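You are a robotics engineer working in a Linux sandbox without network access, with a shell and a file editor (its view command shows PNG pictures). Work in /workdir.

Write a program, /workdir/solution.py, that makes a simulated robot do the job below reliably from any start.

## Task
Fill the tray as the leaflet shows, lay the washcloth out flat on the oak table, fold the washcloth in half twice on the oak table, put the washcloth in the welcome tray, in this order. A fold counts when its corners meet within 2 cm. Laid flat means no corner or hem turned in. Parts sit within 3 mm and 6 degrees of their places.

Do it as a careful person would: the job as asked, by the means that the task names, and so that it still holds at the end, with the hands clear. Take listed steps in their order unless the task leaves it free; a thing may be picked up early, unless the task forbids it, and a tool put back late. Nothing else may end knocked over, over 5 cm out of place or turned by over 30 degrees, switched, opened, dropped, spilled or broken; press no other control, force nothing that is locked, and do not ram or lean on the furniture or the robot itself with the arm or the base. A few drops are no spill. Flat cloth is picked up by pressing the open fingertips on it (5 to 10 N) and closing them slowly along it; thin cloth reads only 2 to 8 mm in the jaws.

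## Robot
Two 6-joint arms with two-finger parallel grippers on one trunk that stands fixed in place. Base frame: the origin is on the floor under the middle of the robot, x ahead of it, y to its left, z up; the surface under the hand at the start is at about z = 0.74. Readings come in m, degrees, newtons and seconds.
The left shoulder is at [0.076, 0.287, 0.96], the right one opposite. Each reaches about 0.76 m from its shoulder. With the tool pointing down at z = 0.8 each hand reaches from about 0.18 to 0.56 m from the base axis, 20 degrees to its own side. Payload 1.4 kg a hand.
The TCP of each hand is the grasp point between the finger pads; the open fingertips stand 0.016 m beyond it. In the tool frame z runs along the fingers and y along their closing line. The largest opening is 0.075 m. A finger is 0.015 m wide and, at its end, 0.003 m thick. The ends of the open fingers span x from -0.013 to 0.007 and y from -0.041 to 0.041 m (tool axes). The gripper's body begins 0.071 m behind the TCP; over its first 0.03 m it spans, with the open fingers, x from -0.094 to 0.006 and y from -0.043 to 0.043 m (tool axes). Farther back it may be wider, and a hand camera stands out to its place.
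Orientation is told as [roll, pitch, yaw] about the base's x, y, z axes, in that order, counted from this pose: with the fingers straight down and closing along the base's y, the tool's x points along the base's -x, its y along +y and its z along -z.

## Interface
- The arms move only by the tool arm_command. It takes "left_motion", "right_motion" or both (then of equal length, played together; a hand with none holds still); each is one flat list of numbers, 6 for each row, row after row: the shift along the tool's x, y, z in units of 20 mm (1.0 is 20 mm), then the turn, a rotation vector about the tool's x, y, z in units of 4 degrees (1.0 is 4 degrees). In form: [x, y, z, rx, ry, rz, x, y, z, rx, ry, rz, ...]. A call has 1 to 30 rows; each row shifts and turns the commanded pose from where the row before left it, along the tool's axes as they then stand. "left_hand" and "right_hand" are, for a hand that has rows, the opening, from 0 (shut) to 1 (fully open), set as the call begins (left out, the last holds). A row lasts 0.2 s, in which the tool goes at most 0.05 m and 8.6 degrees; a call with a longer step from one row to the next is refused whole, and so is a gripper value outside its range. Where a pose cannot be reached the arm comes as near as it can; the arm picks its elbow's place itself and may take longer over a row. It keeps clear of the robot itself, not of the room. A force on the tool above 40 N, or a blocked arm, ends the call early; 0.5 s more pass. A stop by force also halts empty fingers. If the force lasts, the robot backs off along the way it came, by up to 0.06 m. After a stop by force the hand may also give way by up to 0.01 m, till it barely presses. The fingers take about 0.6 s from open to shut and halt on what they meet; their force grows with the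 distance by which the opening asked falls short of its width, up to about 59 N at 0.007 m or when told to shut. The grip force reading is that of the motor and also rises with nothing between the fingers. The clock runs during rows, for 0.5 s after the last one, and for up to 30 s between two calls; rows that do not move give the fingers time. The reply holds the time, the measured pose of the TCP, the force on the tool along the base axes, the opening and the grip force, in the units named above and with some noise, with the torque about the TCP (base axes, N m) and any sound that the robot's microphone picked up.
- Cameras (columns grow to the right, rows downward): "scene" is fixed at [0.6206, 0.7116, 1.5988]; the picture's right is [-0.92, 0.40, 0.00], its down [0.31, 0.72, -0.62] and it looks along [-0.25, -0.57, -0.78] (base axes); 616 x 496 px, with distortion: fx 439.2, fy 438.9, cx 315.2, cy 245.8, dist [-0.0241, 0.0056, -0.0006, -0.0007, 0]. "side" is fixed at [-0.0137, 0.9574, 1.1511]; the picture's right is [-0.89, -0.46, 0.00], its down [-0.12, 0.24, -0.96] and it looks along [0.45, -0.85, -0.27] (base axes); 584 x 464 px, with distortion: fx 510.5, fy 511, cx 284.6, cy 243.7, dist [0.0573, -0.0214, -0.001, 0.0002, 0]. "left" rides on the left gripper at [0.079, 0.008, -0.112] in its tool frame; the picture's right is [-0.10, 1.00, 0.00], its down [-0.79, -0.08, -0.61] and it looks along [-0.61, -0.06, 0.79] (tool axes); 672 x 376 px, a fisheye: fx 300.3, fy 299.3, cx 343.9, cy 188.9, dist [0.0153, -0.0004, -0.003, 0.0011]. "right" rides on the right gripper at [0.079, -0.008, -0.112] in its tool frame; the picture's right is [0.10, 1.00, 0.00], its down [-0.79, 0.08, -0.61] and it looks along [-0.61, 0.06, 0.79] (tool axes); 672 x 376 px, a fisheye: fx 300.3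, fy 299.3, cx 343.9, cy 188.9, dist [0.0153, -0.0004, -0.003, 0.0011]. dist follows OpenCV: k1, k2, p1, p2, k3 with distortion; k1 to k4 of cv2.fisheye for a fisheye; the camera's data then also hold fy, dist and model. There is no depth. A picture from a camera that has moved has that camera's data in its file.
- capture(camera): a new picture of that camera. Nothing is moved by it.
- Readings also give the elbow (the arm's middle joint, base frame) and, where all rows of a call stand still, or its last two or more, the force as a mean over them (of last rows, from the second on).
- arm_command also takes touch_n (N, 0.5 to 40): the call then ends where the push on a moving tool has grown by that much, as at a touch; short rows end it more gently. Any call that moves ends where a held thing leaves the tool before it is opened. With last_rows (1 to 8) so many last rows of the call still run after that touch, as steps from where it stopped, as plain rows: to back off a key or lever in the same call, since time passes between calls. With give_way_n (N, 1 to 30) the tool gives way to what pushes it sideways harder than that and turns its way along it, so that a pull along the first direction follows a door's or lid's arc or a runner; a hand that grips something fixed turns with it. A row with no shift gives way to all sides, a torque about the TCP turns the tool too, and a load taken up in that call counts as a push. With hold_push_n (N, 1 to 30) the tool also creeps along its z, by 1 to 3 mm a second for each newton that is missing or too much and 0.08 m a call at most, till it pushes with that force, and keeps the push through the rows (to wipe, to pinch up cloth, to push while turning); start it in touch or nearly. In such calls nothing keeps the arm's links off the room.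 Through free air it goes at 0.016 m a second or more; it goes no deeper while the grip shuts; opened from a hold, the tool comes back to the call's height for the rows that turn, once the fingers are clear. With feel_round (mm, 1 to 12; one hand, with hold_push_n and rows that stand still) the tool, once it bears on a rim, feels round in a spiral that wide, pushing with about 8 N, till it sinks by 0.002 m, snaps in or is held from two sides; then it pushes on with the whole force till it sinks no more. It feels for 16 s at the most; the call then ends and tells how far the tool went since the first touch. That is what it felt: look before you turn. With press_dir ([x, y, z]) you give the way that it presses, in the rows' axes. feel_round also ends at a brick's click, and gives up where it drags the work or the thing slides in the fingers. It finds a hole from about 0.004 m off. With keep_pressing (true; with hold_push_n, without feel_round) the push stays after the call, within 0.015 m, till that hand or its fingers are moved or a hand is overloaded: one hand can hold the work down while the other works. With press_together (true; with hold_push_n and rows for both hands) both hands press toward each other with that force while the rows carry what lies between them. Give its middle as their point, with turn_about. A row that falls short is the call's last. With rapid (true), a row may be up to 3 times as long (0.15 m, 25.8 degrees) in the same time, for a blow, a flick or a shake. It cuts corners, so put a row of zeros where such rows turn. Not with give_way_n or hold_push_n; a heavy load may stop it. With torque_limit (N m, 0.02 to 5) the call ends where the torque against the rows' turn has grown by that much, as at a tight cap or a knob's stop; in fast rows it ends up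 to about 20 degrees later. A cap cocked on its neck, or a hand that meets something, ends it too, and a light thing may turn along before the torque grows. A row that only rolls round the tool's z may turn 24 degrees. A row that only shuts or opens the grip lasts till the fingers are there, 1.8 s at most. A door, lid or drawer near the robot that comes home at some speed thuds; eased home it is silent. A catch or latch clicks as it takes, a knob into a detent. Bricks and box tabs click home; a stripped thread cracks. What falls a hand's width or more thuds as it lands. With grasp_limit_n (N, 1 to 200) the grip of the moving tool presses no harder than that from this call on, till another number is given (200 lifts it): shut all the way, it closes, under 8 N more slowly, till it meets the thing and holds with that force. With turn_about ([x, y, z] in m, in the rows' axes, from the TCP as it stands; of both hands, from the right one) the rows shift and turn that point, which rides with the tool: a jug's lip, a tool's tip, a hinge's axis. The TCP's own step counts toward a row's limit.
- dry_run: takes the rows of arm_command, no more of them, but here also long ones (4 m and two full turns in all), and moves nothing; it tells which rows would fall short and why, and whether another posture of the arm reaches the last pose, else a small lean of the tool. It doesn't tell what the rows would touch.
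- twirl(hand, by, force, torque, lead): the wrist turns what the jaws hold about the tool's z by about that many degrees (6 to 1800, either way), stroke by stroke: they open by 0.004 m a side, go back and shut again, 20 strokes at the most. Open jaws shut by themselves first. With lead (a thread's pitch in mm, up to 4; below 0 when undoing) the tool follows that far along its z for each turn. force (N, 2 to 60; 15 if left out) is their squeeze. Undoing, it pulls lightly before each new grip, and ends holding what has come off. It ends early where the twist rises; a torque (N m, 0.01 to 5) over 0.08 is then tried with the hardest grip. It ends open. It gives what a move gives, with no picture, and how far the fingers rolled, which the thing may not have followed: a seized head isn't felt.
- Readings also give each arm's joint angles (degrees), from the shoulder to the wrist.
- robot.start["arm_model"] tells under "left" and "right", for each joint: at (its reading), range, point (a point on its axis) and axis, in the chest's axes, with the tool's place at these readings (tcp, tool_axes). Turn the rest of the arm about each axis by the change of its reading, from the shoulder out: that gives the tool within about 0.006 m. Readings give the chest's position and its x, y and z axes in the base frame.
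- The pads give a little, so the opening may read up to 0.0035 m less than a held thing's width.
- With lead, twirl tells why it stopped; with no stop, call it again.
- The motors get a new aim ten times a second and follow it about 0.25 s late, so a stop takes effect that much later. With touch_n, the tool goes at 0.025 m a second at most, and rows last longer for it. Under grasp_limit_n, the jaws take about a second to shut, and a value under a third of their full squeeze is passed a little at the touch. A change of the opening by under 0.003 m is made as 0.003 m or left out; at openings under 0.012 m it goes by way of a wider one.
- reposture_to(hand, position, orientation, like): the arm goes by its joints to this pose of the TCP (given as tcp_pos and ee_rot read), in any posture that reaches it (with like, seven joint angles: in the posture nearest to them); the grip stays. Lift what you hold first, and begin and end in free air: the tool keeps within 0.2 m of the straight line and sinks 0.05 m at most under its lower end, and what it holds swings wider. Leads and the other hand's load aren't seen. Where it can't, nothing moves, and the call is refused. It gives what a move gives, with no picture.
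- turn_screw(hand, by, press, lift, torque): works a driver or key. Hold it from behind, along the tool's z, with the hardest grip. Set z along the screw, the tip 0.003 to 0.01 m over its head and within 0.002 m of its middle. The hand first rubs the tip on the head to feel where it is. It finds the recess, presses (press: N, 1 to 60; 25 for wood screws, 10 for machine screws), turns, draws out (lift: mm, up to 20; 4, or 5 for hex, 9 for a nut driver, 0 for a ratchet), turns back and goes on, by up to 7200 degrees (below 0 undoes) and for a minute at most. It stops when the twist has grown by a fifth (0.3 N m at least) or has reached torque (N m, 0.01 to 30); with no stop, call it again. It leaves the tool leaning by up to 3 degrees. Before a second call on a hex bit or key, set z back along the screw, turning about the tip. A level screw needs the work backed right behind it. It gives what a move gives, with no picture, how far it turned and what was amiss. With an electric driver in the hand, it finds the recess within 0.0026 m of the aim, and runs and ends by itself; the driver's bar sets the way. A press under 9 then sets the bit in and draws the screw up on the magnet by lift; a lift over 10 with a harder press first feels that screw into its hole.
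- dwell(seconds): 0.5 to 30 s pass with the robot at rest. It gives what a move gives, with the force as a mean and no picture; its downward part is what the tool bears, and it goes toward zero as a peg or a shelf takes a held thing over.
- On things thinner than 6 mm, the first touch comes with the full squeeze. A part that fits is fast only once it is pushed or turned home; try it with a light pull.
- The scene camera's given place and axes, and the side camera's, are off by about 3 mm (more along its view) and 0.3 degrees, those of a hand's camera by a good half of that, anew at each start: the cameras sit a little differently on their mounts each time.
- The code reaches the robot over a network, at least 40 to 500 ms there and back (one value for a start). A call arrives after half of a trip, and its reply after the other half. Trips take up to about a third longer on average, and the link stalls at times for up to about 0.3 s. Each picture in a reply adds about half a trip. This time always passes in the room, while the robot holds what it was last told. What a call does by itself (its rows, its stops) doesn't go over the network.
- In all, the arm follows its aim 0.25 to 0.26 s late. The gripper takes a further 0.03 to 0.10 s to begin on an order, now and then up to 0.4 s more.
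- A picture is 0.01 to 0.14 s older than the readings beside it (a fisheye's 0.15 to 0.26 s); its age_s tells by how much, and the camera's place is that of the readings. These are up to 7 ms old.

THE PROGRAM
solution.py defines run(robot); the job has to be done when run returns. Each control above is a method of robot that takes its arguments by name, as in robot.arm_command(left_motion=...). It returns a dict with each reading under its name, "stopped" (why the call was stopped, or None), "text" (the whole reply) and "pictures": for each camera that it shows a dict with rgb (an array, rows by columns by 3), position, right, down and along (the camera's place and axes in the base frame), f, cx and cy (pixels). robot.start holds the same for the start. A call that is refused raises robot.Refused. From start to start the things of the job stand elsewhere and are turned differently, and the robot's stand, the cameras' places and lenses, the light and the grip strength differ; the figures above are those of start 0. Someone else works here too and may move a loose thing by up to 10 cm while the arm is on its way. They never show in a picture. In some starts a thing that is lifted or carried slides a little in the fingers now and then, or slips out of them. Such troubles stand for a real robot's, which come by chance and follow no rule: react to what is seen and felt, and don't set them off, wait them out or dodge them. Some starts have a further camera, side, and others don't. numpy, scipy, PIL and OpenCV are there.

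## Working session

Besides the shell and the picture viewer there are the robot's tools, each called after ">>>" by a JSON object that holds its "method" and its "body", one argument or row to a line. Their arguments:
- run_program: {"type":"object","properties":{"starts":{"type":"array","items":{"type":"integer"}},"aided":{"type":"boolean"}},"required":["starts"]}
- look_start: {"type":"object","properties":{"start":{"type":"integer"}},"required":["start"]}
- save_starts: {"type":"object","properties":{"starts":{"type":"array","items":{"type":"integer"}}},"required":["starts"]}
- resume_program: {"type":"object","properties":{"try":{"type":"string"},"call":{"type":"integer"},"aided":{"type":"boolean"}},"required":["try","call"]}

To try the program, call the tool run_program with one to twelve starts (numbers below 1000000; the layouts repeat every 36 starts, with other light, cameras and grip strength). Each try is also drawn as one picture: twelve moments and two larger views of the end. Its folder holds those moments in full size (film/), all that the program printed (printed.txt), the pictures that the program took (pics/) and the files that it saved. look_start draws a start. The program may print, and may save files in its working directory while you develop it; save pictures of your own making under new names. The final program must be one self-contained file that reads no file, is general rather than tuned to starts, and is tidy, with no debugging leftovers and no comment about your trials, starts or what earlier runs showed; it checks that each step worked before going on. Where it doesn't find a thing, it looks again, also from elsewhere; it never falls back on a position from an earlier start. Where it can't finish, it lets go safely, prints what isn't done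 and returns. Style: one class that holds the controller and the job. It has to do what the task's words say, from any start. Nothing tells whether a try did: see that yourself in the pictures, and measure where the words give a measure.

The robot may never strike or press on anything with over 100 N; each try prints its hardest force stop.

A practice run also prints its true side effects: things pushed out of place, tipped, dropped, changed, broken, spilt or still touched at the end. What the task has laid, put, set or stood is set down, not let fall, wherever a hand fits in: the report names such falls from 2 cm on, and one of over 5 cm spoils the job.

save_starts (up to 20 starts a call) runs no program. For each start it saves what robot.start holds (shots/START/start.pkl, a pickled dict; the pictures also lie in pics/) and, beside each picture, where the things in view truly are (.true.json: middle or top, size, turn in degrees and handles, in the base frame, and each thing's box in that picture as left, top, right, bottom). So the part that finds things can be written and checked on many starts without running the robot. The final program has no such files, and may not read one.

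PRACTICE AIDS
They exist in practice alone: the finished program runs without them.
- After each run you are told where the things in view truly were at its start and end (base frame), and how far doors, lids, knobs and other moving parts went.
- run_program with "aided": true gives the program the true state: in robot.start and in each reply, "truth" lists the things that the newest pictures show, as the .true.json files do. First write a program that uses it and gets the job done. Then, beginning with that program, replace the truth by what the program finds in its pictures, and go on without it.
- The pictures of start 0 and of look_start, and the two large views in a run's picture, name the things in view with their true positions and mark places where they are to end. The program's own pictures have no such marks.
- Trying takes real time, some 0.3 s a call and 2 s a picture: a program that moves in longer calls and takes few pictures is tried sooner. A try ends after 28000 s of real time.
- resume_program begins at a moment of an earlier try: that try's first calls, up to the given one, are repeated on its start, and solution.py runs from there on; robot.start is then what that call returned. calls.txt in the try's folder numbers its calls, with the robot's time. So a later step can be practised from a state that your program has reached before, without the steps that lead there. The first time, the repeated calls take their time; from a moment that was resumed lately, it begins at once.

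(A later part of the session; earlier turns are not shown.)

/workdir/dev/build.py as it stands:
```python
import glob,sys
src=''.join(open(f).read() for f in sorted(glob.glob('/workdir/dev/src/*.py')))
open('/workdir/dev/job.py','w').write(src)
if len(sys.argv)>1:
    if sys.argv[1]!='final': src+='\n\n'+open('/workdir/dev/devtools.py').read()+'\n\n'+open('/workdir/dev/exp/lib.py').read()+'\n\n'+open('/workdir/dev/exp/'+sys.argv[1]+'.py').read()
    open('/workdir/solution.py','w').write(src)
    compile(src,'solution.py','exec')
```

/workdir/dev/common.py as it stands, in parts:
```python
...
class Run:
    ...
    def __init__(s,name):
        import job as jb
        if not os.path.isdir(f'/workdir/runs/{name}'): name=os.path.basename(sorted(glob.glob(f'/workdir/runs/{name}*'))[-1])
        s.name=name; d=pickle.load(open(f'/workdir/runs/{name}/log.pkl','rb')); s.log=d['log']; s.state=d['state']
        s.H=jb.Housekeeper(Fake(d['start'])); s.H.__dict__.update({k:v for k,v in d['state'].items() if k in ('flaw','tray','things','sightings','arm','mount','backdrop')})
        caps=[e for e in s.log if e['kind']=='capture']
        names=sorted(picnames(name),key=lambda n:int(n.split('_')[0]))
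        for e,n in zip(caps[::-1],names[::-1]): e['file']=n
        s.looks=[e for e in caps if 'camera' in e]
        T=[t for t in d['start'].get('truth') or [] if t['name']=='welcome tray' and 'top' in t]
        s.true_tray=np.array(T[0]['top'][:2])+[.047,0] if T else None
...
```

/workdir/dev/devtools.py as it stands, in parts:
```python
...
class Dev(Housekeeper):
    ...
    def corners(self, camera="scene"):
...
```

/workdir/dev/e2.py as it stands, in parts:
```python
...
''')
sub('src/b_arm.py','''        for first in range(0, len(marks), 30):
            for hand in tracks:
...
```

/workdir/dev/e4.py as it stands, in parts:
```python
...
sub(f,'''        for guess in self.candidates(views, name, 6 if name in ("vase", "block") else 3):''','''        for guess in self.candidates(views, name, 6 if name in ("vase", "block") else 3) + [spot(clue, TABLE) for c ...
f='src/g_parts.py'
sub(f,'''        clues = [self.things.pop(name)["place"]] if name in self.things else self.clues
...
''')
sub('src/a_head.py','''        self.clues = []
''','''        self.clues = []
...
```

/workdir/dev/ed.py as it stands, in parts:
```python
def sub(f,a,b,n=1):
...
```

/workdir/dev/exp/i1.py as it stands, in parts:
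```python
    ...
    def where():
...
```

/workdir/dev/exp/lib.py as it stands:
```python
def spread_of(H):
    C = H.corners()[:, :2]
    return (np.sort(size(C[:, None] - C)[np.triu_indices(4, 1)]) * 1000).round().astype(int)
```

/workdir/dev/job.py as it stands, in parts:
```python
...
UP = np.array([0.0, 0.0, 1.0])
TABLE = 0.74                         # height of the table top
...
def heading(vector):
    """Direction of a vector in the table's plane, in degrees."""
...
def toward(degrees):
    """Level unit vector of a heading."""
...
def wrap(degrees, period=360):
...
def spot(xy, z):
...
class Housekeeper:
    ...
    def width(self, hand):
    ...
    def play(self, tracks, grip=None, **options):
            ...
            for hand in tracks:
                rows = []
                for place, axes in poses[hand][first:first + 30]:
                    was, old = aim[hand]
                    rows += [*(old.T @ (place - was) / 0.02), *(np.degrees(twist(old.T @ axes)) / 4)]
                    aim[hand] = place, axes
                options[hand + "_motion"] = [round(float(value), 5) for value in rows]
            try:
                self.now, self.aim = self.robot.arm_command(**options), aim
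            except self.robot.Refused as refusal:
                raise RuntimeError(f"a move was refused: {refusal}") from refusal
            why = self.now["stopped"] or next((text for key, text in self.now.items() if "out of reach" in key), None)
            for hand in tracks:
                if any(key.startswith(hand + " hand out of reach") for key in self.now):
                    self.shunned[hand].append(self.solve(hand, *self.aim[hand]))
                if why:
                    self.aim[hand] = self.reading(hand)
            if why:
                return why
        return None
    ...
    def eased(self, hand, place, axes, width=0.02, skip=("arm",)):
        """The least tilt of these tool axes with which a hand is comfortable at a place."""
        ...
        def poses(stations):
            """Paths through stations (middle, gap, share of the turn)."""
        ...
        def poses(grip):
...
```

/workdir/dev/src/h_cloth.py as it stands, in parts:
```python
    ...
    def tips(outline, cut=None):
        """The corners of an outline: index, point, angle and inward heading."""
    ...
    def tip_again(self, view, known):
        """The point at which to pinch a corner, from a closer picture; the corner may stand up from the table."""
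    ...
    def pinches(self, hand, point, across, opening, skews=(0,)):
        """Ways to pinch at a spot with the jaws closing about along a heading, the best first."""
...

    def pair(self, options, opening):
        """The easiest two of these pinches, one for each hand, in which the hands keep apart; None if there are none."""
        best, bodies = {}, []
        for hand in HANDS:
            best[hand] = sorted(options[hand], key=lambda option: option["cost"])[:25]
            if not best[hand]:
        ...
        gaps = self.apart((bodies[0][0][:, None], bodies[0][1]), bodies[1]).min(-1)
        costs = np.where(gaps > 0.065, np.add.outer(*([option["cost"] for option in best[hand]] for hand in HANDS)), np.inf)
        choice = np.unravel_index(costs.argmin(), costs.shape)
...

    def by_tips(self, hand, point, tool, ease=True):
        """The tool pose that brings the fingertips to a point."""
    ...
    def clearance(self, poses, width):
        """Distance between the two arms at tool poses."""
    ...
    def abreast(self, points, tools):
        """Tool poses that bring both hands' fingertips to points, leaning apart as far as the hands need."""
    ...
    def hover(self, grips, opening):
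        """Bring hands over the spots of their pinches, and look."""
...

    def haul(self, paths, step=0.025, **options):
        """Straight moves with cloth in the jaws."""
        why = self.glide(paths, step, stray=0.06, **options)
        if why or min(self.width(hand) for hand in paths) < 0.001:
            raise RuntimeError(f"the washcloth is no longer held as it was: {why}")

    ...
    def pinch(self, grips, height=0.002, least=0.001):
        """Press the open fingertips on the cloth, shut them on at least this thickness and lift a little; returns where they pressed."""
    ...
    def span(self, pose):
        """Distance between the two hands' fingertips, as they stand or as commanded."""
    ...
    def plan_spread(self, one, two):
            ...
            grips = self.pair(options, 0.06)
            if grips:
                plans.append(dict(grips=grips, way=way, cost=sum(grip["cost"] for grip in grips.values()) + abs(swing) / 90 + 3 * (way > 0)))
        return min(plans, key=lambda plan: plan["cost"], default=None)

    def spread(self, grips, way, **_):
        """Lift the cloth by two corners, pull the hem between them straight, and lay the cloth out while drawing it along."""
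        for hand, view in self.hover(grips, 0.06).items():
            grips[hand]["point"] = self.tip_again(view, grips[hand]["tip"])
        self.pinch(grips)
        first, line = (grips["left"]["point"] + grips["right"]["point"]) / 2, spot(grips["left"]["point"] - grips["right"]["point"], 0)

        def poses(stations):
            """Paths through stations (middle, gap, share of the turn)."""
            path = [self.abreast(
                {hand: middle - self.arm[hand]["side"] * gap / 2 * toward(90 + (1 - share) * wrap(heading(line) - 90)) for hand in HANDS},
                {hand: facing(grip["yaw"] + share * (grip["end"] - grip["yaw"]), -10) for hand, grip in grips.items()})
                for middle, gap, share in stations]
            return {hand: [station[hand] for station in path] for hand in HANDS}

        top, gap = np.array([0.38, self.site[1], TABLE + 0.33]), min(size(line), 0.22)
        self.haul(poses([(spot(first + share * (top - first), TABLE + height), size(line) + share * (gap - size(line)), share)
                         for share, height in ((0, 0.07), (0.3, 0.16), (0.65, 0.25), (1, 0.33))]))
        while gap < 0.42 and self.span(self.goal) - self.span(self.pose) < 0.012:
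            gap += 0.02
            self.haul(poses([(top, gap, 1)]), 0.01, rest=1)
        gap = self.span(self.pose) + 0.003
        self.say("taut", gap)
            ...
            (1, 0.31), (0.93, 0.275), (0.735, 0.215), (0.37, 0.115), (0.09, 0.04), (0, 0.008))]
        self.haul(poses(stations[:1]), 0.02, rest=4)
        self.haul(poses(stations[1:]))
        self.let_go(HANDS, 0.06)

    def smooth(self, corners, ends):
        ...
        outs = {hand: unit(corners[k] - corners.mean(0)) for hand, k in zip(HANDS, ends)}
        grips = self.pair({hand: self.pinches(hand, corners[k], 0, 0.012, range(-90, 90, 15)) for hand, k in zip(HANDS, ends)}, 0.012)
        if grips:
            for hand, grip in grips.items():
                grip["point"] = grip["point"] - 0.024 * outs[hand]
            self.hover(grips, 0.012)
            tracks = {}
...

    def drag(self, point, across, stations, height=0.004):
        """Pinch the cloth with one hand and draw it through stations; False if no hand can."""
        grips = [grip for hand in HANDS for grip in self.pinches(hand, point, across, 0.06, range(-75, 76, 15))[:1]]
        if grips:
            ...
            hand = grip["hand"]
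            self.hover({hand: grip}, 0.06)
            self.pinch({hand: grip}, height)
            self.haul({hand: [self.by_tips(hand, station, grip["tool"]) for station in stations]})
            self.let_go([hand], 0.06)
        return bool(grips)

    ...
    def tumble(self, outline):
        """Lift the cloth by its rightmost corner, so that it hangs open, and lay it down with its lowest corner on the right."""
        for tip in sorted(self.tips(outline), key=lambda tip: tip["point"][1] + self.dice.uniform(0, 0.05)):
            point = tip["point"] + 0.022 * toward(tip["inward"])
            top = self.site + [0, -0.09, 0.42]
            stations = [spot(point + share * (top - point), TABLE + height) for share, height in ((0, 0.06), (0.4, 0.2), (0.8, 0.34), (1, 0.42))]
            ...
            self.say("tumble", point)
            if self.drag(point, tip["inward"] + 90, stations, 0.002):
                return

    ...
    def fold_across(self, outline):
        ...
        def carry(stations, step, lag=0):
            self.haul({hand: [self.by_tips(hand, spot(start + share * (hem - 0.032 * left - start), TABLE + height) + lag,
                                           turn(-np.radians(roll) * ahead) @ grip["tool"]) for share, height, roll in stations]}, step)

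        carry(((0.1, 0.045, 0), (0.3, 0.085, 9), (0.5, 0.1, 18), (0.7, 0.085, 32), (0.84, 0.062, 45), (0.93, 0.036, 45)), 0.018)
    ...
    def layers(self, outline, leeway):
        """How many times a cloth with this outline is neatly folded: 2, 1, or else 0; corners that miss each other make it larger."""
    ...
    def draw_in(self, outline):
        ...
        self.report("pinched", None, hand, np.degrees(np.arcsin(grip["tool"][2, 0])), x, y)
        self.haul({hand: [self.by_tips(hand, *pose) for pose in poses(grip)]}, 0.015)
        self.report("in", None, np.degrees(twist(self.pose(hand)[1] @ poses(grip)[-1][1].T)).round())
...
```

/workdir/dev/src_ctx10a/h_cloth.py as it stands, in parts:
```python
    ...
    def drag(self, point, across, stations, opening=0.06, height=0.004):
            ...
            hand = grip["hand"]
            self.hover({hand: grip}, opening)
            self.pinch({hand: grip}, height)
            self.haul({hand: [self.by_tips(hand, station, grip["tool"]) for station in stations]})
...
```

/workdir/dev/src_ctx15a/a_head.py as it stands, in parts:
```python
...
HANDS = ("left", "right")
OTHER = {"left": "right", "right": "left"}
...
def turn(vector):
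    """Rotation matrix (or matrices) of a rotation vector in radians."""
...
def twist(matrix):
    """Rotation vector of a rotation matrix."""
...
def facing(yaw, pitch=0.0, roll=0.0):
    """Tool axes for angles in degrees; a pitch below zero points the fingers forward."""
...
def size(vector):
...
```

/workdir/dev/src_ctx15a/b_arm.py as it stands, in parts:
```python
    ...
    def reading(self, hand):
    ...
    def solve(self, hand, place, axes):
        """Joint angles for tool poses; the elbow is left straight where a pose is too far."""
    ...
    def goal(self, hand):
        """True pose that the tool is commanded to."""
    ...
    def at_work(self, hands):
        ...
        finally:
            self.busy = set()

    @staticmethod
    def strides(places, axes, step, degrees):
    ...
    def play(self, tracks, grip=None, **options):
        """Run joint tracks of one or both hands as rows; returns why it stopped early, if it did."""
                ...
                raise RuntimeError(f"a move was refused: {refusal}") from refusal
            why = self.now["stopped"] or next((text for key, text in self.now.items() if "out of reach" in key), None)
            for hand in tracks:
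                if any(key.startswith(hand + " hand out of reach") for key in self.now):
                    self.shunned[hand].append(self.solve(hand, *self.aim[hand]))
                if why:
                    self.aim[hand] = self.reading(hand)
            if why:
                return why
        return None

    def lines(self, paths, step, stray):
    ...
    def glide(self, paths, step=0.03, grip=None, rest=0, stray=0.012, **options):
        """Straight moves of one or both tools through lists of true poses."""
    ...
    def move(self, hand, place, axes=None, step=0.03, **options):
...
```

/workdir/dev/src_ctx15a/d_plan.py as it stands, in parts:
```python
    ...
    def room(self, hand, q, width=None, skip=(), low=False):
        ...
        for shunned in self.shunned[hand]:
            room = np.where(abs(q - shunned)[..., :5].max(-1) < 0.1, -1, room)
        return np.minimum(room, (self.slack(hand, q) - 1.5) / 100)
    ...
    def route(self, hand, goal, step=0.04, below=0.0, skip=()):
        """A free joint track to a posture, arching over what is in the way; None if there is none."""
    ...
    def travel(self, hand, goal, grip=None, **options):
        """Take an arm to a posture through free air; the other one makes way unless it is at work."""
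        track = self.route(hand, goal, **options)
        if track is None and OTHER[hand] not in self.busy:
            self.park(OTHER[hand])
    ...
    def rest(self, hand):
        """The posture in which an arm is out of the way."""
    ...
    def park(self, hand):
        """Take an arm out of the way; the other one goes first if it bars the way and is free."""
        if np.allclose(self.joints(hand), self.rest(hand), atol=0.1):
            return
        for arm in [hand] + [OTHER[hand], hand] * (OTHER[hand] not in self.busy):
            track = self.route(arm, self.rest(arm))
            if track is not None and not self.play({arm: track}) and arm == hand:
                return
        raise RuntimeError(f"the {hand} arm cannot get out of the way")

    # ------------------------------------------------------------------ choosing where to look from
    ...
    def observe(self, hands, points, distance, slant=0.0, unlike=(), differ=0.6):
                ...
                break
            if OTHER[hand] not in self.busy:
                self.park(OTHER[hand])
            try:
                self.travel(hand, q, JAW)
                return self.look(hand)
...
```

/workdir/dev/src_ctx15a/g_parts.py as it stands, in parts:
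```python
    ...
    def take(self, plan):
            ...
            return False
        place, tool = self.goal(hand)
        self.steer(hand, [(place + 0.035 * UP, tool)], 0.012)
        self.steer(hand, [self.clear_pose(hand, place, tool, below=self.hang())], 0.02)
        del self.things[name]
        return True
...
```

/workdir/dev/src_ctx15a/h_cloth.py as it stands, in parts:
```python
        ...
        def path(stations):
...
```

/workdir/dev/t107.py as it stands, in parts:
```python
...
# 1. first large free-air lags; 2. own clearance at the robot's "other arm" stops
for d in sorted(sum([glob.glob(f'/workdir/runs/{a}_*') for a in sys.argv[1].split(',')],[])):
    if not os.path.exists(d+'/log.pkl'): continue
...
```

```bash
cd /workdir/dev; cat > t109.py <<'E'
import sys,collections,re
from common import *
import job as jb
seen=collections.Counter()
for d in sorted(sum([glob.glob(f'/workdir/runs/{a}_*') for a in sys.argv[1].split(',')],[])):
    if not os.path.exists(d+'/log.pkl'): continue
    L=pickle.load(open(d+'/log.pkl','rb'))['log']
    for e in L:
        r=e.get('reply') or {}
        if e.get('error'): 
            k=re.sub(r'[-\d.]+','#',e['error'])[:200]; seen['ERR '+k]+=1
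        if e['kind']!='arm_command' or not r: continue
        for k,v in r.items():
            if 'out of reach' in k or (k=='stopped' and v):
                kk=re.sub(r'[-\d.]+','#',k+': '+str(v))
                if not seen[kk]: print(os.path.basename(d),e['n'],e.get('tag'),{a:len(b)//6 for a,b in e['args'].items() if 'motion' in a},k,':',v)
                seen[kk]+=1
for k,n in seen.most_common(): print(n,k[:130])
E
python3 t109.py 049,051
```

```text
049_start0 163 seat vase {'right_motion': 26} stopped : stopped in row 2 (right hand): the force on the tool changed by as much as was asked; the commanded pose now lies on the row's line, as far along as the tool got
049_start11 265 lay soap {'right_motion': 5} stopped : stopped in row 5 (right hand): the held thing left the tool; the commanded pose is now the measured one
049_start15 155 seat vase {'right_motion': 2} stopped : stopped in row 2 (right hand): it sank and bears again, or is held from two sides; the commanded pose is now the measured one
049_start16 408 flatten {'left_motion': 18, 'right_motion': 18} stopped : stopped in row 8 (left hand): the held thing left the tool; the commanded pose is now the measured one
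049_start2 287 flatten {'left_motion': 6, 'right_motion': 6} left hand out of reach, approached as far as the arm can : row 3 (row 3: the arm would meet the other arm; short by 0.009 m and 0.0 degrees)
049_start2 287 flatten {'left_motion': 6, 'right_motion': 6} right hand out of reach, approached as far as the arm can : row 3 (row 3: the arm would meet the other arm; short by 0.01 m and 0.0 degrees)
049_start7 533 stow {'right_motion': 1} right hand out of reach, approached as far as the arm can : row 1 (row 1: the arm can't take that pose from this posture; short by 0.0 m and 3.0 degrees)
051_start11 126 flatten {'left_motion': 30, 'right_motion': 30} right hand out of reach, approached as far as the arm can : row 8 (row 8: the arm would meet the robot's body; short by 0.001 m and 3.0 degrees)
051_start16 193 flatten {'left_motion': 1} left hand out of reach, approached as far as the arm can : row 1 (row 1: the arm can't take that pose from this posture; short by 0.0 m and 3.0 degrees)
051_start16 529 flatten {'left_motion': 4, 'right_motion': 4} stopped : stopped in row 3 (left hand): the force on the tool passed its limit at 40 N (the readings are from after the stop); the commanded pose is now the measured one
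051_start18 39 flatten {'left_motion': 4, 'right_motion': 4} stopped : stopped in row 3 (right hand): the force on the tool passed its limit at 40 N (the readings are from after the stop); the commanded pose is now the measured one
17 left hand out of reach, approached as far as the arm can: row # (row #: the arm would meet the other arm; short by # m and # degre
16 stopped: stopped in row # (right hand): the force on the tool changed by as much as was asked; the commanded pose now lies on the 
16 right hand out of reach, approached as far as the arm can: row # (row #: the arm would meet the other arm; short by # m and # degr
5 stopped: stopped in row # (right hand): the held thing left the tool; the commanded pose is now the measured one
5 right hand out of reach, approached as far as the arm can: row # (row #: the arm would meet the robot's body; short by # m and # d
4 left hand out of reach, approached as far as the arm can: row # (row #: the arm can't take that pose from this posture; short by #
2 stopped: stopped in row # (right hand): it sank and bears again, or is held from two sides; the commanded pose is now the measured
2 stopped: stopped in row # (left hand): the held thing left the tool; the commanded pose is now the measured one
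2 right hand out of reach, approached as far as the arm can: row # (row #: the arm can't take that pose from this posture; short by 
2 stopped: stopped in row # (right hand): the force on the tool passed its limit at # N (the readings are from after the stop); the 
1 stopped: stopped in row # (left hand): the force on the tool passed its limit at # N (the readings are from after the stop); the c
```

```bash
cd /workdir/dev; cp -r src src_ctx16a; cat ed.py; cat > e1.py <<'E'
from ed import sub
sub('src/a_head.py','''        self.busy = set()
        self.shunned''','''        self.busy = set()
        self.adrift = set()
        self.shunned''')
sub('src/b_arm.py','''            why = self.now["stopped"] or next((text for key, text in self.now.items() if "out of reach" in key), None)
            for hand in tracks:
                if any(key.startswith(hand + " hand out of reach") for key in self.now):
                    self.shunned[hand].append(self.solve(hand, *self.aim[hand]))
                if why:
                    self.aim[hand] = self.reading(hand)
            if why:
                return why
        return None
''','''            short = {key.split()[0]: text for key, text in self.now.items() if "out of reach" in key}
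            why = self.now["stopped"] or min(short.values(), default=None)
            if why:
                self.adrift.update(tracks)
                for hand in tracks:
                    self.aim[hand] = self.reading(hand) if self.now["stopped"] else poses[hand][first + int(why.split()[1]) - 1]
                    if hand in short and "other arm" not in short[hand]:
                        self.shunned[hand].append(self.solve(hand, *self.aim[hand]))
                return why
        return None

    def anchor(self, hand):
        """In free air, command a hand anew to where it stands if a stop has left its command unknown."""
        if hand in self.adrift:
            place, turned, joints = (self.now[hand + key] for key in ("_tcp_pos", "_ee_rot", "_joint angles"))
            self.aim[hand] = self.reading(hand)
            with contextlib.suppress(self.robot.Refused):
                self.now = self.robot.reposture_to(hand=hand, position=list(place), orientation=list(turned), like=list(joints))
                self.adrift.remove(hand)
''')
sub('src/d_plan.py','''            room = np.where(abs(q - shunned)[..., :5].max(-1) < 0.1, -1, room)''','''            room = np.minimum(room, np.where(abs(q - shunned)[..., :5].max(-1) < 0.1, -0.001, 1))''')
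sub('src/d_plan.py','''        track = self.route(hand, goal, **options)
        if track is None and OTHER''','''        self.anchor(hand)
        track = self.route(hand, goal, **options)
        if track is None and OTHER''')
sub('src/d_plan.py','''        if np.allclose(self.joints(hand), self.rest(hand), atol=0.1):
            return
        for arm in [hand] + [OTHER[hand], hand] * (OTHER[hand] not in self.busy):
            track = self.route(arm, self.rest(arm))
            if track is not None and not self.play({arm: track}) and arm == hand:
                return
        raise RuntimeError(f"the {hand} arm cannot get out of the way")
''','''        for arm in 4 * ([hand] + [OTHER[hand]] * (OTHER[hand] not in self.busy)):
            if np.allclose(self.joints(hand), self.rest(hand), atol=0.1):
                return
            self.anchor(arm)
            track = self.route(arm, self.rest(arm))
            if track is None or self.play({arm: track}):
                self.step_aside(arm)
        raise RuntimeError(f"the {hand} arm cannot get out of the way")

    def step_aside(self, hand):
        """Take a hand a little up and away from the other one and from the ends of its reach."""
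        place, tool = self.goal(hand)
        place = place + [0.015 * np.sign(0.4 - place[0]), -0.03 * self.arm[hand]["side"], 0.015]
        self.move(hand, place, self.eased(hand, place, tool), stray=0.06)
''')
sub('src/d_plan.py','''            if OTHER[hand] not in self.busy:
                self.park(OTHER[hand])
            try:
                self.travel''','''            try:
                if OTHER[hand] not in self.busy:
                    self.park(OTHER[hand])
                self.travel''')
sub('src/g_parts.py','''                    place, tool = self.goal(hand)
                    place = place + [0.015 * np.sign(0.4 - place[0]), -0.03 * self.arm[hand]["side"], 0.015]
                    self.move(hand, place, self.eased(hand, place, tool))
''','''                    self.step_aside(hand)
''')
E
python3 e1.py
cat > exp/anchor.py <<'E'
def experiment(H):
    def lag(what):
        print(what, "t", round(H.now["t"], 1), [((H.aim[h][0] - H.reading(h)[0]) * 1000).round(1).tolist() + [round(np.degrees(size(twist(H.aim[h][1] @ H.reading(h)[1].T))), 1)] for h in HANDS])
    H.glide({h: [(np.array([0.35, -0.15 * H.arm[h]["side"], 1.0]), facing(0))] for h in HANDS}, rest=2)
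    lag("moved")
    print(H.glide({h: [(np.array([0.35, -0.03 * H.arm[h]["side"], 1.0]), facing(0))] for h in HANDS}, rest=2))
    lag("met")
    for h in HANDS:
        was = H.reading(h)[0]
        H.anchor(h)
        print(h, H.adrift, (H.reading(h)[0] - was) * 1000, H.now["text"][:150].replace("\n", " | ") if h == "left" else "")
    lag("anchored")
    H.glide({h: [(np.array([0.35, -0.15 * H.arm[h]["side"], 1.0]), facing(0))] for h in HANDS}, rest=2)
    lag("back")
    for h in HANDS:
        H.aim[h] = (H.aim[h][0] + 0.02, H.aim[h][1] @ turn([0.05, 0, 0]))
        H.adrift.add(h)
    lag("spoiled")
    for h in HANDS:
        H.park(h)
    lag("parked")
    H.glide({h: [(np.array([0.35, -0.15 * H.arm[h]["side"], 1.0]), facing(0))] for h in HANDS}, rest=2)
    lag("back")
E
python3 build.py anchor
```

```text
def sub(f,a,b,n=1):
    f='/workdir/dev/'+f; s=open(f).read(); assert s.count(a)>=1,(f,a[:60]); assert n==0 or s.count(a)==n,(f,a[:60],s.count(a)); open(f,'w').write(s.replace(a,b))
```

>>> {"method": "run_program", "body": {
  "starts": [0],
  "aided": true
}}

```text
start 0: the program ran to its end; ended at 2 s after 1 calls; force stops 0; side effects: none; picture: runs/057_start0/film.png
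truly, at the start (base frame, m): monoi flask middle [0.43, -0.341, 0.779], turned -104.0 degrees; lotion flask middle [0.261, -0.349, 0.779], turned 59.0 degrees; bath salts flask middle [0.318, -0.346, 0.779], turned 75.0 degrees; guest soap middle [0.608, -0.24, 0.752], turned -160.0 degrees; bud vase middle [0.591, -0.013, 0.764], turned -142.0 degrees; tiare flower middle [0.58, -0.112, 0.751], turned 138.0 degrees; washcloth middle [0.373, 0.149, 0.758], its own corners [[0.385, 0.245, 0.743], [0.411, 0.144, 0.743], [0.427, -0.003, 0.754], [0.255, 0.192, 0.743]], 38% lying open; oak table top [0.525, 0.375, 0.74], turned -90.0 degrees; welcome tray top [0.333, -0.175, 0.746], turned -90.0 degrees; welcome tray middle [0.38, -0.175, 0.751], turned -90.0 degrees; flower block middle [0.575, 0.055, 0.754], turned -90.0 degrees
truly, at the end (base frame, m): monoi flask middle [0.43, -0.341, 0.779], turned -104.0 degrees; lotion flask middle [0.261, -0.349, 0.779], turned 59.0 degrees; bath salts flask middle [0.318, -0.346, 0.779], turned 75.0 degrees; guest soap middle [0.608, -0.24, 0.752], turned -160.0 degrees; bud vase middle [0.591, -0.013, 0.764], turned -142.0 degrees; tiare flower middle [0.58, -0.112, 0.751], turned 138.0 degrees; washcloth middle [0.373, 0.149, 0.758], its own corners [[0.385, 0.245, 0.743], [0.411, 0.144, 0.743], [0.427, -0.003, 0.754], [0.255, 0.192, 0.743]], 38% lying open; oak table top [0.525, 0.375, 0.74], turned -90.0 degrees; welcome tray top [0.333, -0.175, 0.746], turned -90.0 degrees; welcome tray middle [0.38, -0.175, 0.751], turned -90.0 degrees; flower block middle [0.575, 0.055, 0.754], turned -90.0 degrees; leaflet middle [0.754, -0.125, 0.873], turned -90.0 degrees
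moved t 1.9 [[-0.1, 0.8, 1.2, np.float64(0.1)], [-1.4, -1.1, -0.5, np.float64(0.6)]]
Traceback (most recent call last):
  File "solution.py", line 2715, in run
  File "solution.py", line 2732, in experiment
  File "solution.py", line 400, in glide
  File "solution.py", line 394, in lines
RuntimeError: a straight move is beyond the left arm
cpu 1 MB 102 t 1.9 calls 1
```

```bash
cd /workdir/dev; sed -i 's/-0.03 \* H.arm\[h\]\["side"\], 1.0\]), facing(0))\] for h in HANDS}, rest=2/-0.06 * H.arm[h]["side"], 1.0]), facing(0))] for h in HANDS}, rest=2, stray=1/' exp/anchor.py; grep -n stray exp/anchor.py; python3 build.py anchor
```

```text
6:    print(H.glide({h: [(np.array([0.35, -0.06 * H.arm[h]["side"], 1.0]), facing(0))] for h in HANDS}, rest=2, stray=1))
```

>>> {"method": "run_program", "body": {
  "starts": [0],
  "aided": true
}}

```text
start 0: the program ran to its end; ended at 19 s after 10 calls; force stops 0; side effects: none; picture: runs/058_start0/film.png
truly, at the start (base frame, m): monoi flask middle [0.43, -0.341, 0.779], turned -104.0 degrees; lotion flask middle [0.261, -0.349, 0.779], turned 59.0 degrees; bath salts flask middle [0.318, -0.346, 0.779], turned 75.0 degrees; guest soap middle [0.608, -0.24, 0.752], turned -160.0 degrees; bud vase middle [0.591, -0.013, 0.764], turned -142.0 degrees; tiare flower middle [0.58, -0.112, 0.751], turned 138.0 degrees; washcloth middle [0.373, 0.149, 0.758], its own corners [[0.385, 0.245, 0.743], [0.411, 0.144, 0.743], [0.427, -0.003, 0.754], [0.255, 0.192, 0.743]], 38% lying open; oak table top [0.525, 0.375, 0.74], turned -90.0 degrees; welcome tray top [0.333, -0.175, 0.746], turned -90.0 degrees; welcome tray middle [0.38, -0.175, 0.751], turned -90.0 degrees; flower block middle [0.575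, 0.055, 0.754], turned -90.0 degrees
truly, at the end (base frame, m): monoi flask middle [0.43, -0.341, 0.779], turned -104.0 degrees; lotion flask middle [0.261, -0.349, 0.779], turned 59.0 degrees; bath salts flask middle [0.318, -0.346, 0.779], turned 75.0 degrees; guest soap middle [0.608, -0.24, 0.752], turned -160.0 degrees; bud vase middle [0.591, -0.013, 0.764], turned -142.0 degrees; tiare flower middle [0.58, -0.112, 0.751], turned 138.0 degrees; washcloth middle [0.373, 0.149, 0.758], its own corners [[0.385, 0.245, 0.743], [0.411, 0.144, 0.743], [0.427, -0.003, 0.754], [0.255, 0.192, 0.743]], 38% lying open; oak table top [0.525, 0.375, 0.74], turned -90.0 degrees; welcome tray top [0.333, -0.175, 0.746], turned -90.0 degrees; welcome tray middle [0.38, -0.175, 0.751], turned -90.0 degrees; flower block middle [0.575, 0.055, 0.754], turned -90.0 degrees; leaflet middle [0.754, -0.125, 0.873], turned -90.0 degrees
moved t 1.9 [[1.3, -0.3, 1.4, np.float64(0.1)], [-1.8, -1.5, 0.1, np.float64(0.6)]]
row 4 (row 4: the arm would meet the other arm; short by 0.018 m and 1.0 degrees)
met t 3.5 [[5.5, -23.5, -1.4, np.float64(1.5)], [2.1, 18.6, -0.9, np.float64(0.7)]]
left {'right'} [ 0.6 -0.1  0.2] t: 4.6 | left_tcp_pos: [0.3585, 0.074, 1.0045] | left_ee_rot: [-1.8, -1.7, -0.1] | left_ft_force: [1.0, -0.1, 0.3] | left_moment: [0.02, 0.01, 0.0] | left_gripp
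right set() [0.5 0.2 0.3] 
anchored t 5.6 [[-0.5, 0.1, -0.1, np.float64(0.1)], [-0.5, -0.2, -0.3, np.float64(0.2)]]
back t 7.4 [[1.5, -0.4, 0.9, np.float64(0.6)], [1.5, -0.8, -0.7, np.float64(0.6)]]
spoiled t 7.4 [[21.5, 19.6, 20.9, np.float64(3.0)], [21.5, 19.2, 19.3, np.float64(2.9)]]
parked t 15.1 [[0.8, -1.2, 2.6, np.float64(0.4)], [-0.3, 1.8, 0.2, np.float64(0.4)]]
back t 18.9 [[0.1, 0.8, 0.9, np.float64(0.8)], [-3.2, 1.8, -0.4, np.float64(0.5)]]
cpu 1 MB 103 t 18.9 calls 10
```

```bash
cd /workdir/dev; cat > e2.py <<'E'
from ed import sub
F='src/h_cloth.py'
sub(F,'''    def spread(self, grips, way, **_):
        """Lift the cloth by two corners, pull the hem between them straight, and lay the cloth out while drawing it along."""
        for hand, view in self.hover(grips, 0.06).items():
            grips[hand]["point"] = self.tip_again(view, grips[hand]["tip"])
        self.pinch(grips)
        first, line = (grips["left"]["point"] + grips["right"]["point"]) / 2, spot(grips["left"]["point"] - grips["right"]["point"], 0)

        def poses(stations):
            """Paths through stations (middle, gap, share of the turn)."""
            path = [self.abreast(
                {hand: middle - self.arm[hand]["side"] * gap / 2 * toward(90 + (1 - share) * wrap(heading(line) - 90)) for hand in HANDS},
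                {hand: facing(grip["yaw"] + share * (grip["end"] - grip["yaw"]), -10) for hand, grip in grips.items()})
                for middle, gap, share in stations]
            return {hand: [station[hand] for station in path] for hand in HANDS}

        top, gap = np.array([0.38, self.site[1], TABLE + 0.33]), min(size(line), 0.22)
        self.haul(poses([(spot(first + share * (top - first), TABLE + height), size(line) + share * (gap - size(line)), share)
                         for share, height in ((0, 0.07), (0.3, 0.16), (0.65, 0.25), (1, 0.33))]))
        while gap < 0.42 and self.span(self.goal) - self.span(self.pose) < 0.012:
            gap += 0.02
            self.haul(poses([(top, gap, 1)]), 0.01, rest=1)
''','''    def hem_path(self, grips, stations):
        """The poses in which both hands carry a hem through stations: its middle, the gap between its ends, and the share of its turn."""
        askew = wrap(heading(grips["left"]["point"] - grips["right"]["point"]) - 90)
        return [self.abreast({hand: middle - self.arm[hand]["side"] * gap / 2 * toward(90 + (1 - share) * askew) for hand in HANDS},
                             {hand: facing(grip["yaw"] + share * (grip["end"] - grip["yaw"]), -10) for hand, grip in grips.items()})
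                for middle, gap, share in stations]

    def hoist(self, grips):
        """The stations through which a hem goes from the table to where the cloth hangs free."""
        left, right = (spot(grips[hand]["point"], TABLE) for hand in HANDS)
        first, top, gap = (left + right) / 2, np.array([0.38, self.site[1], TABLE]), size(left - right)
        return [(first + share * (top - first) + height * UP, gap - share * max(gap - 0.22, 0), share)
                for share, height in ((0, 0.07), (0.3, 0.16), (0.65, 0.25), (1, 0.33))]

    def spread(self, grips, way, **_):
        """Lift the cloth by two corners, pull the hem between them straight, and lay the cloth out while drawing it along."""
        for hand, view in self.hover(grips, 0.06).items():
            grips[hand]["point"] = self.tip_again(view, grips[hand]["tip"])
        self.pinch(grips)
        stations = self.hoist(grips)
        self.haul(self.hem_path(grips, stations))
        top, gap, _ = stations[-1]
        while gap < 0.42 and self.span(self.goal) - self.span(self.pose) < 0.012:
            gap += 0.02
            self.haul(self.hem_path(grips, [(top, gap, 1)]), 0.01, rest=1)
''')
sub(F,'''        self.haul(poses(stations[:1]), 0.02, rest=4)
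        self.haul(poses(stations[1:]))
''','''        self.haul(self.hem_path(grips, stations[:1]), 0.02, rest=4)
        self.haul(self.hem_path(grips, stations[1:]))
''')
sub(F,'''    def haul(self, paths, step=0.025, **options):
        """Straight moves with cloth in the jaws."""
        why = self.glide(paths, step, stray=0.06, **options)
        if why or min(self.width(hand) for hand in paths) < 0.001:''','''    def haul(self, path, step=0.025, **options):
        """Straight moves with cloth in the jaws, through the poses of one or both hands."""
        why = self.glide({hand: [poses[hand] for poses in path] for hand in path[0]}, step, stray=0.06, **options)
        if why or min(self.width(hand) for hand in path[0]) < 0.001:''')
sub(F,'''            self.haul({hand: [self.by_tips(hand, station, grip["tool"]) for station in stations]})
''','''            self.haul([{hand: self.by_tips(hand, station, grip["tool"])} for station in stations])
''')
sub(F,'''            path = [self.abreast(
                {hand: spot(starts[hand] - pull + share * (ends[hand] - starts[hand] + pull), TABLE + height) + lags[hand] for hand in HANDS},
                {hand: turn(np.radians(roll) * left) @ facing(grips[hand]["yaw"], -5) for hand in HANDS}) for share, height, roll in stations]
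            self.haul({hand: [station[hand] for station in path] for hand in HANDS}, step)
''','''            self.haul([self.abreast(
                {hand: spot(starts[hand] - pull + share * (ends[hand] - starts[hand] + pull), TABLE + height) + lags[hand] for hand in HANDS},
                {hand: turn(np.radians(roll) * left) @ facing(grips[hand]["yaw"], -5) for hand in HANDS}) for share, height, roll in stations], step)
''')
sub(F,'''            self.haul({hand: [self.by_tips(hand, spot(start + share * (hem - 0.032 * left - start), TABLE + height) + lag,
                                           turn(-np.radians(roll) * ahead) @ grip["tool"]) for share, height, roll in stations]}, step)
''','''            self.haul([{hand: self.by_tips(hand, spot(start + share * (hem - 0.032 * left - start), TABLE + height) + lag,
                                           turn(-np.radians(roll) * ahead) @ grip["tool"])} for share, height, roll in stations], step)
''')
sub(F,'''        self.haul({hand: [self.by_tips(hand, *pose) for pose in poses(grip)]}, 0.015)''','''        self.haul([{hand: self.by_tips(hand, *pose)} for pose in poses(grip)], 0.015)''')
sub(F,'''            if grips:
                plans.append(dict(''','''            if grips and all(self.clearance(poses, 0.02) > 0.055 for poses in self.hem_path(grips, self.hoist(grips)[:3])):
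                plans.append(dict(''')
sub(F,'''        grips = self.pair({hand: self.pinches(hand, corners[k], 0, 0.012, range(-90, 90, 15)) for hand, k in zip(HANDS, ends)}, 0.012)
        if grips:
            for hand, grip in grips.items():
                grip["point"] = grip["point"] - 0.024 * outs[hand]
            self.hover''','''        grips = self.pair({hand: self.pinches(hand, corners[k], 0, 0.012, range(-90, 90, 15)) for hand, k in zip(HANDS, ends)}, 0.012, 0.105)
        if grips:
            for hand, grip in grips.items():
                grip["point"] = grip["point"] - 0.024 * outs[hand]
            self.hover''')
sub(F,'''    def pair(self, options, opening):
        """The easiest two of these pinches, one for each hand, in which the hands keep apart; None if there are none."""''','''    def pair(self, options, opening, apart=0.065):
        """The easiest two of these pinches, one for each hand, in which the hands keep this far apart; None if there are none."""''')
sub(F,'np.where(gaps > 0.065, np.add','np.where(gaps > apart, np.add')
sub(F,'''    def drag(self, point, across, stations, height=0.004):
        """Pinch the cloth with one hand and draw it through stations; False if no hand can."""
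        grips = [grip for hand in HANDS for grip in self.pinches(hand, point, across, 0.06, range(-75, 76, 15))[:1]]''','''    def drag(self, point, across, stations, height=0.004, opening=0.06):
        """Pinch the cloth with one hand and draw it through stations; False if no hand can."""
        grips = [grip for hand in HANDS for grip in self.pinches(hand, point, across, opening, range(-75, 76, 15))[:1]]''')
sub(F,'''            self.hover({hand: grip}, 0.06)
            self.pinch({hand: grip}, height)''','''            self.hover({hand: grip}, opening)
            self.pinch({hand: grip}, height)''')
sub(F,'''        """Lift the cloth by its rightmost corner, so that it hangs open, and lay it down with its lowest corner on the right."""
        for tip in sorted(self.tips(outline), key=lambda tip: tip["point"][1] + self.dice.uniform(0, 0.05)):
            point = tip["point"] + 0.022 * toward(tip["inward"])
''','''        """Lift the cloth by a corner, so that it hangs open, and lay it down with its lowest corner on the right.

        Where layers lie on each other, a narrow pinch takes the top one alone; the loose corners of a folded cloth are at its far left.
        """
        neat = self.layers(outline, 0.04)
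        ranking = (-1, -1, 0) if neat else toward(self.dice.uniform(0, 360)) if self.doubled else (0, 1, 0)
        inset, *pinch = (0.035, 0.008, 0.026) if neat or self.doubled else (0.022, 0.002, 0.06)
        for tip in sorted(self.tips(outline), key=lambda tip: tip["point"] @ ranking + self.dice.uniform(0, 0.05)):
            point = tip["point"] + inset * toward(tip["inward"])
''')
sub(F,'''tip["inward"] + 90, stations, 0.002):''','''tip["inward"] + 90, stations, *pinch):''')
E
python3 e2.py; python3 build.py refold; grep -n "self.haul" src/h_cloth.py | cut -c1-90
```

```text
313:        self.haul(self.hem_path(grips, stations))
317:            self.haul(self.hem_path(grips, [(top, gap, 1)]), 0.01, rest=1)
323:        self.haul(self.hem_path(grips, stations[:1]), 0.02, rest=4)
324:        self.haul(self.hem_path(grips, stations[1:]))
352:            self.haul([{hand: self.by_tips(hand, station, grip["tool"])} for station i
465:            self.haul([self.abreast(
514:            self.haul([{hand: self.by_tips(hand, spot(start + share * (hem - 0.032 * l
582:        self.haul([{hand: self.by_tips(hand, *pose)} for pose in poses(grip)], 0.015)
```

>>> {"method": "run_program", "body": {
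  "starts": [0,16],
  "aided": true
}}

```text
start 0: the program ran to its end; ended at 819 s after 367 calls; force stops 0; side effects: none; picture: runs/059_start0/film.png
truly, at the start (base frame, m): monoi flask middle [0.43, -0.341, 0.779], turned -104.0 degrees; lotion flask middle [0.261, -0.349, 0.779], turned 59.0 degrees; bath salts flask middle [0.318, -0.346, 0.779], turned 75.0 degrees; guest soap middle [0.608, -0.24, 0.752], turned -160.0 degrees; bud vase middle [0.591, -0.013, 0.764], turned -142.0 degrees; tiare flower middle [0.58, -0.112, 0.751], turned 138.0 degrees; washcloth middle [0.373, 0.149, 0.758], its own corners [[0.385, 0.245, 0.743], [0.411, 0.144, 0.743], [0.427, -0.003, 0.754], [0.255, 0.192, 0.743]], 38% lying open; oak table top [0.525, 0.375, 0.74], turned -90.0 degrees; welcome tray top [0.333, -0.175, 0.746], turned -90.0 degrees; welcome tray middle [0.38, -0.175, 0.751], turned -90.0 degrees; flower block middle [0.575, 0.055, 0.754], turned -90.0 degrees
truly, at the end (base frame, m): monoi flask middle [0.43, -0.341, 0.779], turned -104.0 degrees; lotion flask middle [0.261, -0.349, 0.779], turned 59.0 degrees; bath salts flask middle [0.318, -0.346, 0.779], turned 75.0 degrees; guest soap middle [0.608, -0.24, 0.752], turned -160.0 degrees; bud vase middle [0.591, -0.013, 0.764], turned -142.0 degrees; tiare flower middle [0.58, -0.112, 0.751], turned 138.0 degrees; washcloth middle [0.339, -0.171, 0.758], its own corners [[0.398, -0.099, 0.773], [0.4, -0.09, 0.749], [0.401, -0.092, 0.755], [0.39, -0.085, 0.764]], 26% lying open; oak table top [0.525, 0.375, 0.74], turned -90.0 degrees; welcome tray top [0.333, -0.175, 0.746], turned -90.0 degrees; welcome tray middle [0.38, -0.175, 0.751], turned -90.0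 degrees; orange t-shirt middle [0.412, 0.599, 0.766], its own corners (two of the hem, then the upper outer ends) [[0.43, 0.591, 0.741], [0.396, 0.65, 0.741], [0.374, 0.686, 0.745], [0.479, 0.526, 0.741]], the middle of its top edge [0.412, 0.714, 0.741], 24% lying open; flower block middle [0.575, 0.055, 0.754], turned -90.0 degrees; leaflet middle [0.754, -0.125, 0.873], turned -90.0 degrees
folded 13 t 260 folded 16 t 763 folded 16 t 763 stowed 16 cpu 40 MB 199 t 817.1 calls 367

start 16: the program ran to its end; ended at 760 s after 316 calls; force stops 0; side effects: none; picture: runs/059_start16/film.png
truly, at the start (base frame, m): monoi flask middle [0.318, -0.378, 0.779], turned -18.0 degrees; lotion flask middle [0.44, -0.362, 0.779], turned -6.0 degrees; bath salts flask middle [0.382, -0.385, 0.779], turned -161.0 degrees; guest soap middle [0.645, -0.076, 0.752], turned 95.0 degrees; bud vase middle [0.642, -0.308, 0.764], turned 112.0 degrees; tiare flower middle [0.649, -0.163, 0.751], turned -24.0 degrees; washcloth middle [0.47, 0.032, 0.761], its own corners [[0.443, 0.117, 0.743], [0.497, 0.035, 0.743], [0.583, -0.055, 0.743], [0.41, 0.073, 0.749]], 24% lying open; oak table top [0.575, 0.325, 0.74], turned -90.0 degrees; welcome tray top [0.383, -0.225, 0.746], turned -90.0 degrees; welcome tray middle [0.43, -0.225, 0.751], turned -90.0 degrees; flower block middle [0.625, 0.005, 0.754], turned -90.0 degrees
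truly, at the end (base frame, m): monoi flask middle [0.318, -0.378, 0.779], turned -18.0 degrees; lotion flask middle [0.44, -0.362, 0.779], turned -6.0 degrees; bath salts flask middle [0.382, -0.385, 0.779], turned -161.0 degrees; guest soap middle [0.645, -0.076, 0.752], turned 95.0 degrees; bud vase middle [0.642, -0.308, 0.764], turned 112.0 degrees; tiare flower middle [0.649, -0.163, 0.751], turned -24.0 degrees; washcloth middle [0.397, -0.218, 0.759], its own corners [[0.47, -0.158, 0.772], [0.467, -0.146, 0.749], [0.468, -0.146, 0.758], [0.466, -0.145, 0.764]], 25% lying open; oak table top [0.575, 0.325, 0.74], turned -90.0 degrees; welcome tray top [0.383, -0.225, 0.746], turned -90.0 degrees; welcome tray middle [0.43, -0.225, 0.751], turned -90.0 degrees; orange t-shirt middle [0.462, 0.549, 0.766], its own corners (two of the hem, then the upper outer ends) [[0.48, 0.541, 0.741], [0.446, 0.599, 0.741], [0.424, 0.636, 0.745], [0.529, 0.476, 0.741]], the middle of its top edge [0.462, 0.664, 0.741], 24% lying open; leaflet middle [0.807, -0.164, 0.873], turned -89.0 degrees; flower block middle [0.625, 0.005, 0.754], turned -90.0 degrees
folded 12 t 345 folded 14 t 687 folded 14 t 687 stowed 14 cpu 30 MB 197 t 758.5 calls 316
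```

```bash
cd /workdir/dev; grep -h -E "TROUBLE|tumble|spread|fold[12]|nudge|smooth" /workdir/runs/059_start0/notes.txt | cut -c1-110; python3 build.py all
```

```text
[32 t=80] spread -1 [251. 186. -36. -45.] [415. -10. 132.  45.]
[66 t=160] smooth True
[101 t=230] fold1 [147.6118 302.1535] 1 open 0.51 area 0.4863 [[509, 261, 4], [502, -36, 3], [508, -30, 13], [
[119 t=260] fold2 [147.1375 152.6655] 2 open 0.26 area 0.2438 [[510, 258, 3], [508, 253, 27], [513, 265, 16], 
[125 t=272] tumble [0.4893 0.2413 0.744 ]
[131 t=291] TROUBLE the fingers have not caught enough of the washcloth
[140 t=307] tumble [0.4916 0.2429 0.744 ]
[147 t=331] TROUBLE the fingers have not caught enough of the washcloth
[156 t=349] tumble [0.4892 0.2454 0.744 ]
[162 t=366] TROUBLE the fingers have not caught enough of the washcloth
[170 t=377] tumble [0.4916 0.2465 0.744 ]
[176 t=397] TROUBLE the fingers have not caught enough of the washcloth
[186 t=420] tumble [0.4899 0.2489 0.744 ]
[192 t=433] TROUBLE the fingers have not caught enough of the washcloth
[202 t=456] tumble [0.4961 0.254  0.744 ]
[208 t=473] TROUBLE the fingers have not caught enough of the washcloth
[215 t=488] tumble [0.4999 0.2625 0.744 ]
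[231 t=525] spread 1 [390. 307.  55.  45.] [443.  80.  -8. -30.]
[250 t=572] spread -1 [281. 220. -67. -45.] [258. -44.  31.  45.]
[286 t=663] smooth True
[319 t=730] fold1 [150.6467 305.5941] 1 open 0.51 area 0.4891 [[507, -43, 3], [511, 255, 4], [509, 258, 17], [
[337 t=763] fold2 [153.8759 150.9719] 2 open 0.27 area 0.2443 [[507, 235, 27], [515, 242, 3], [516, 242, 9], [
```

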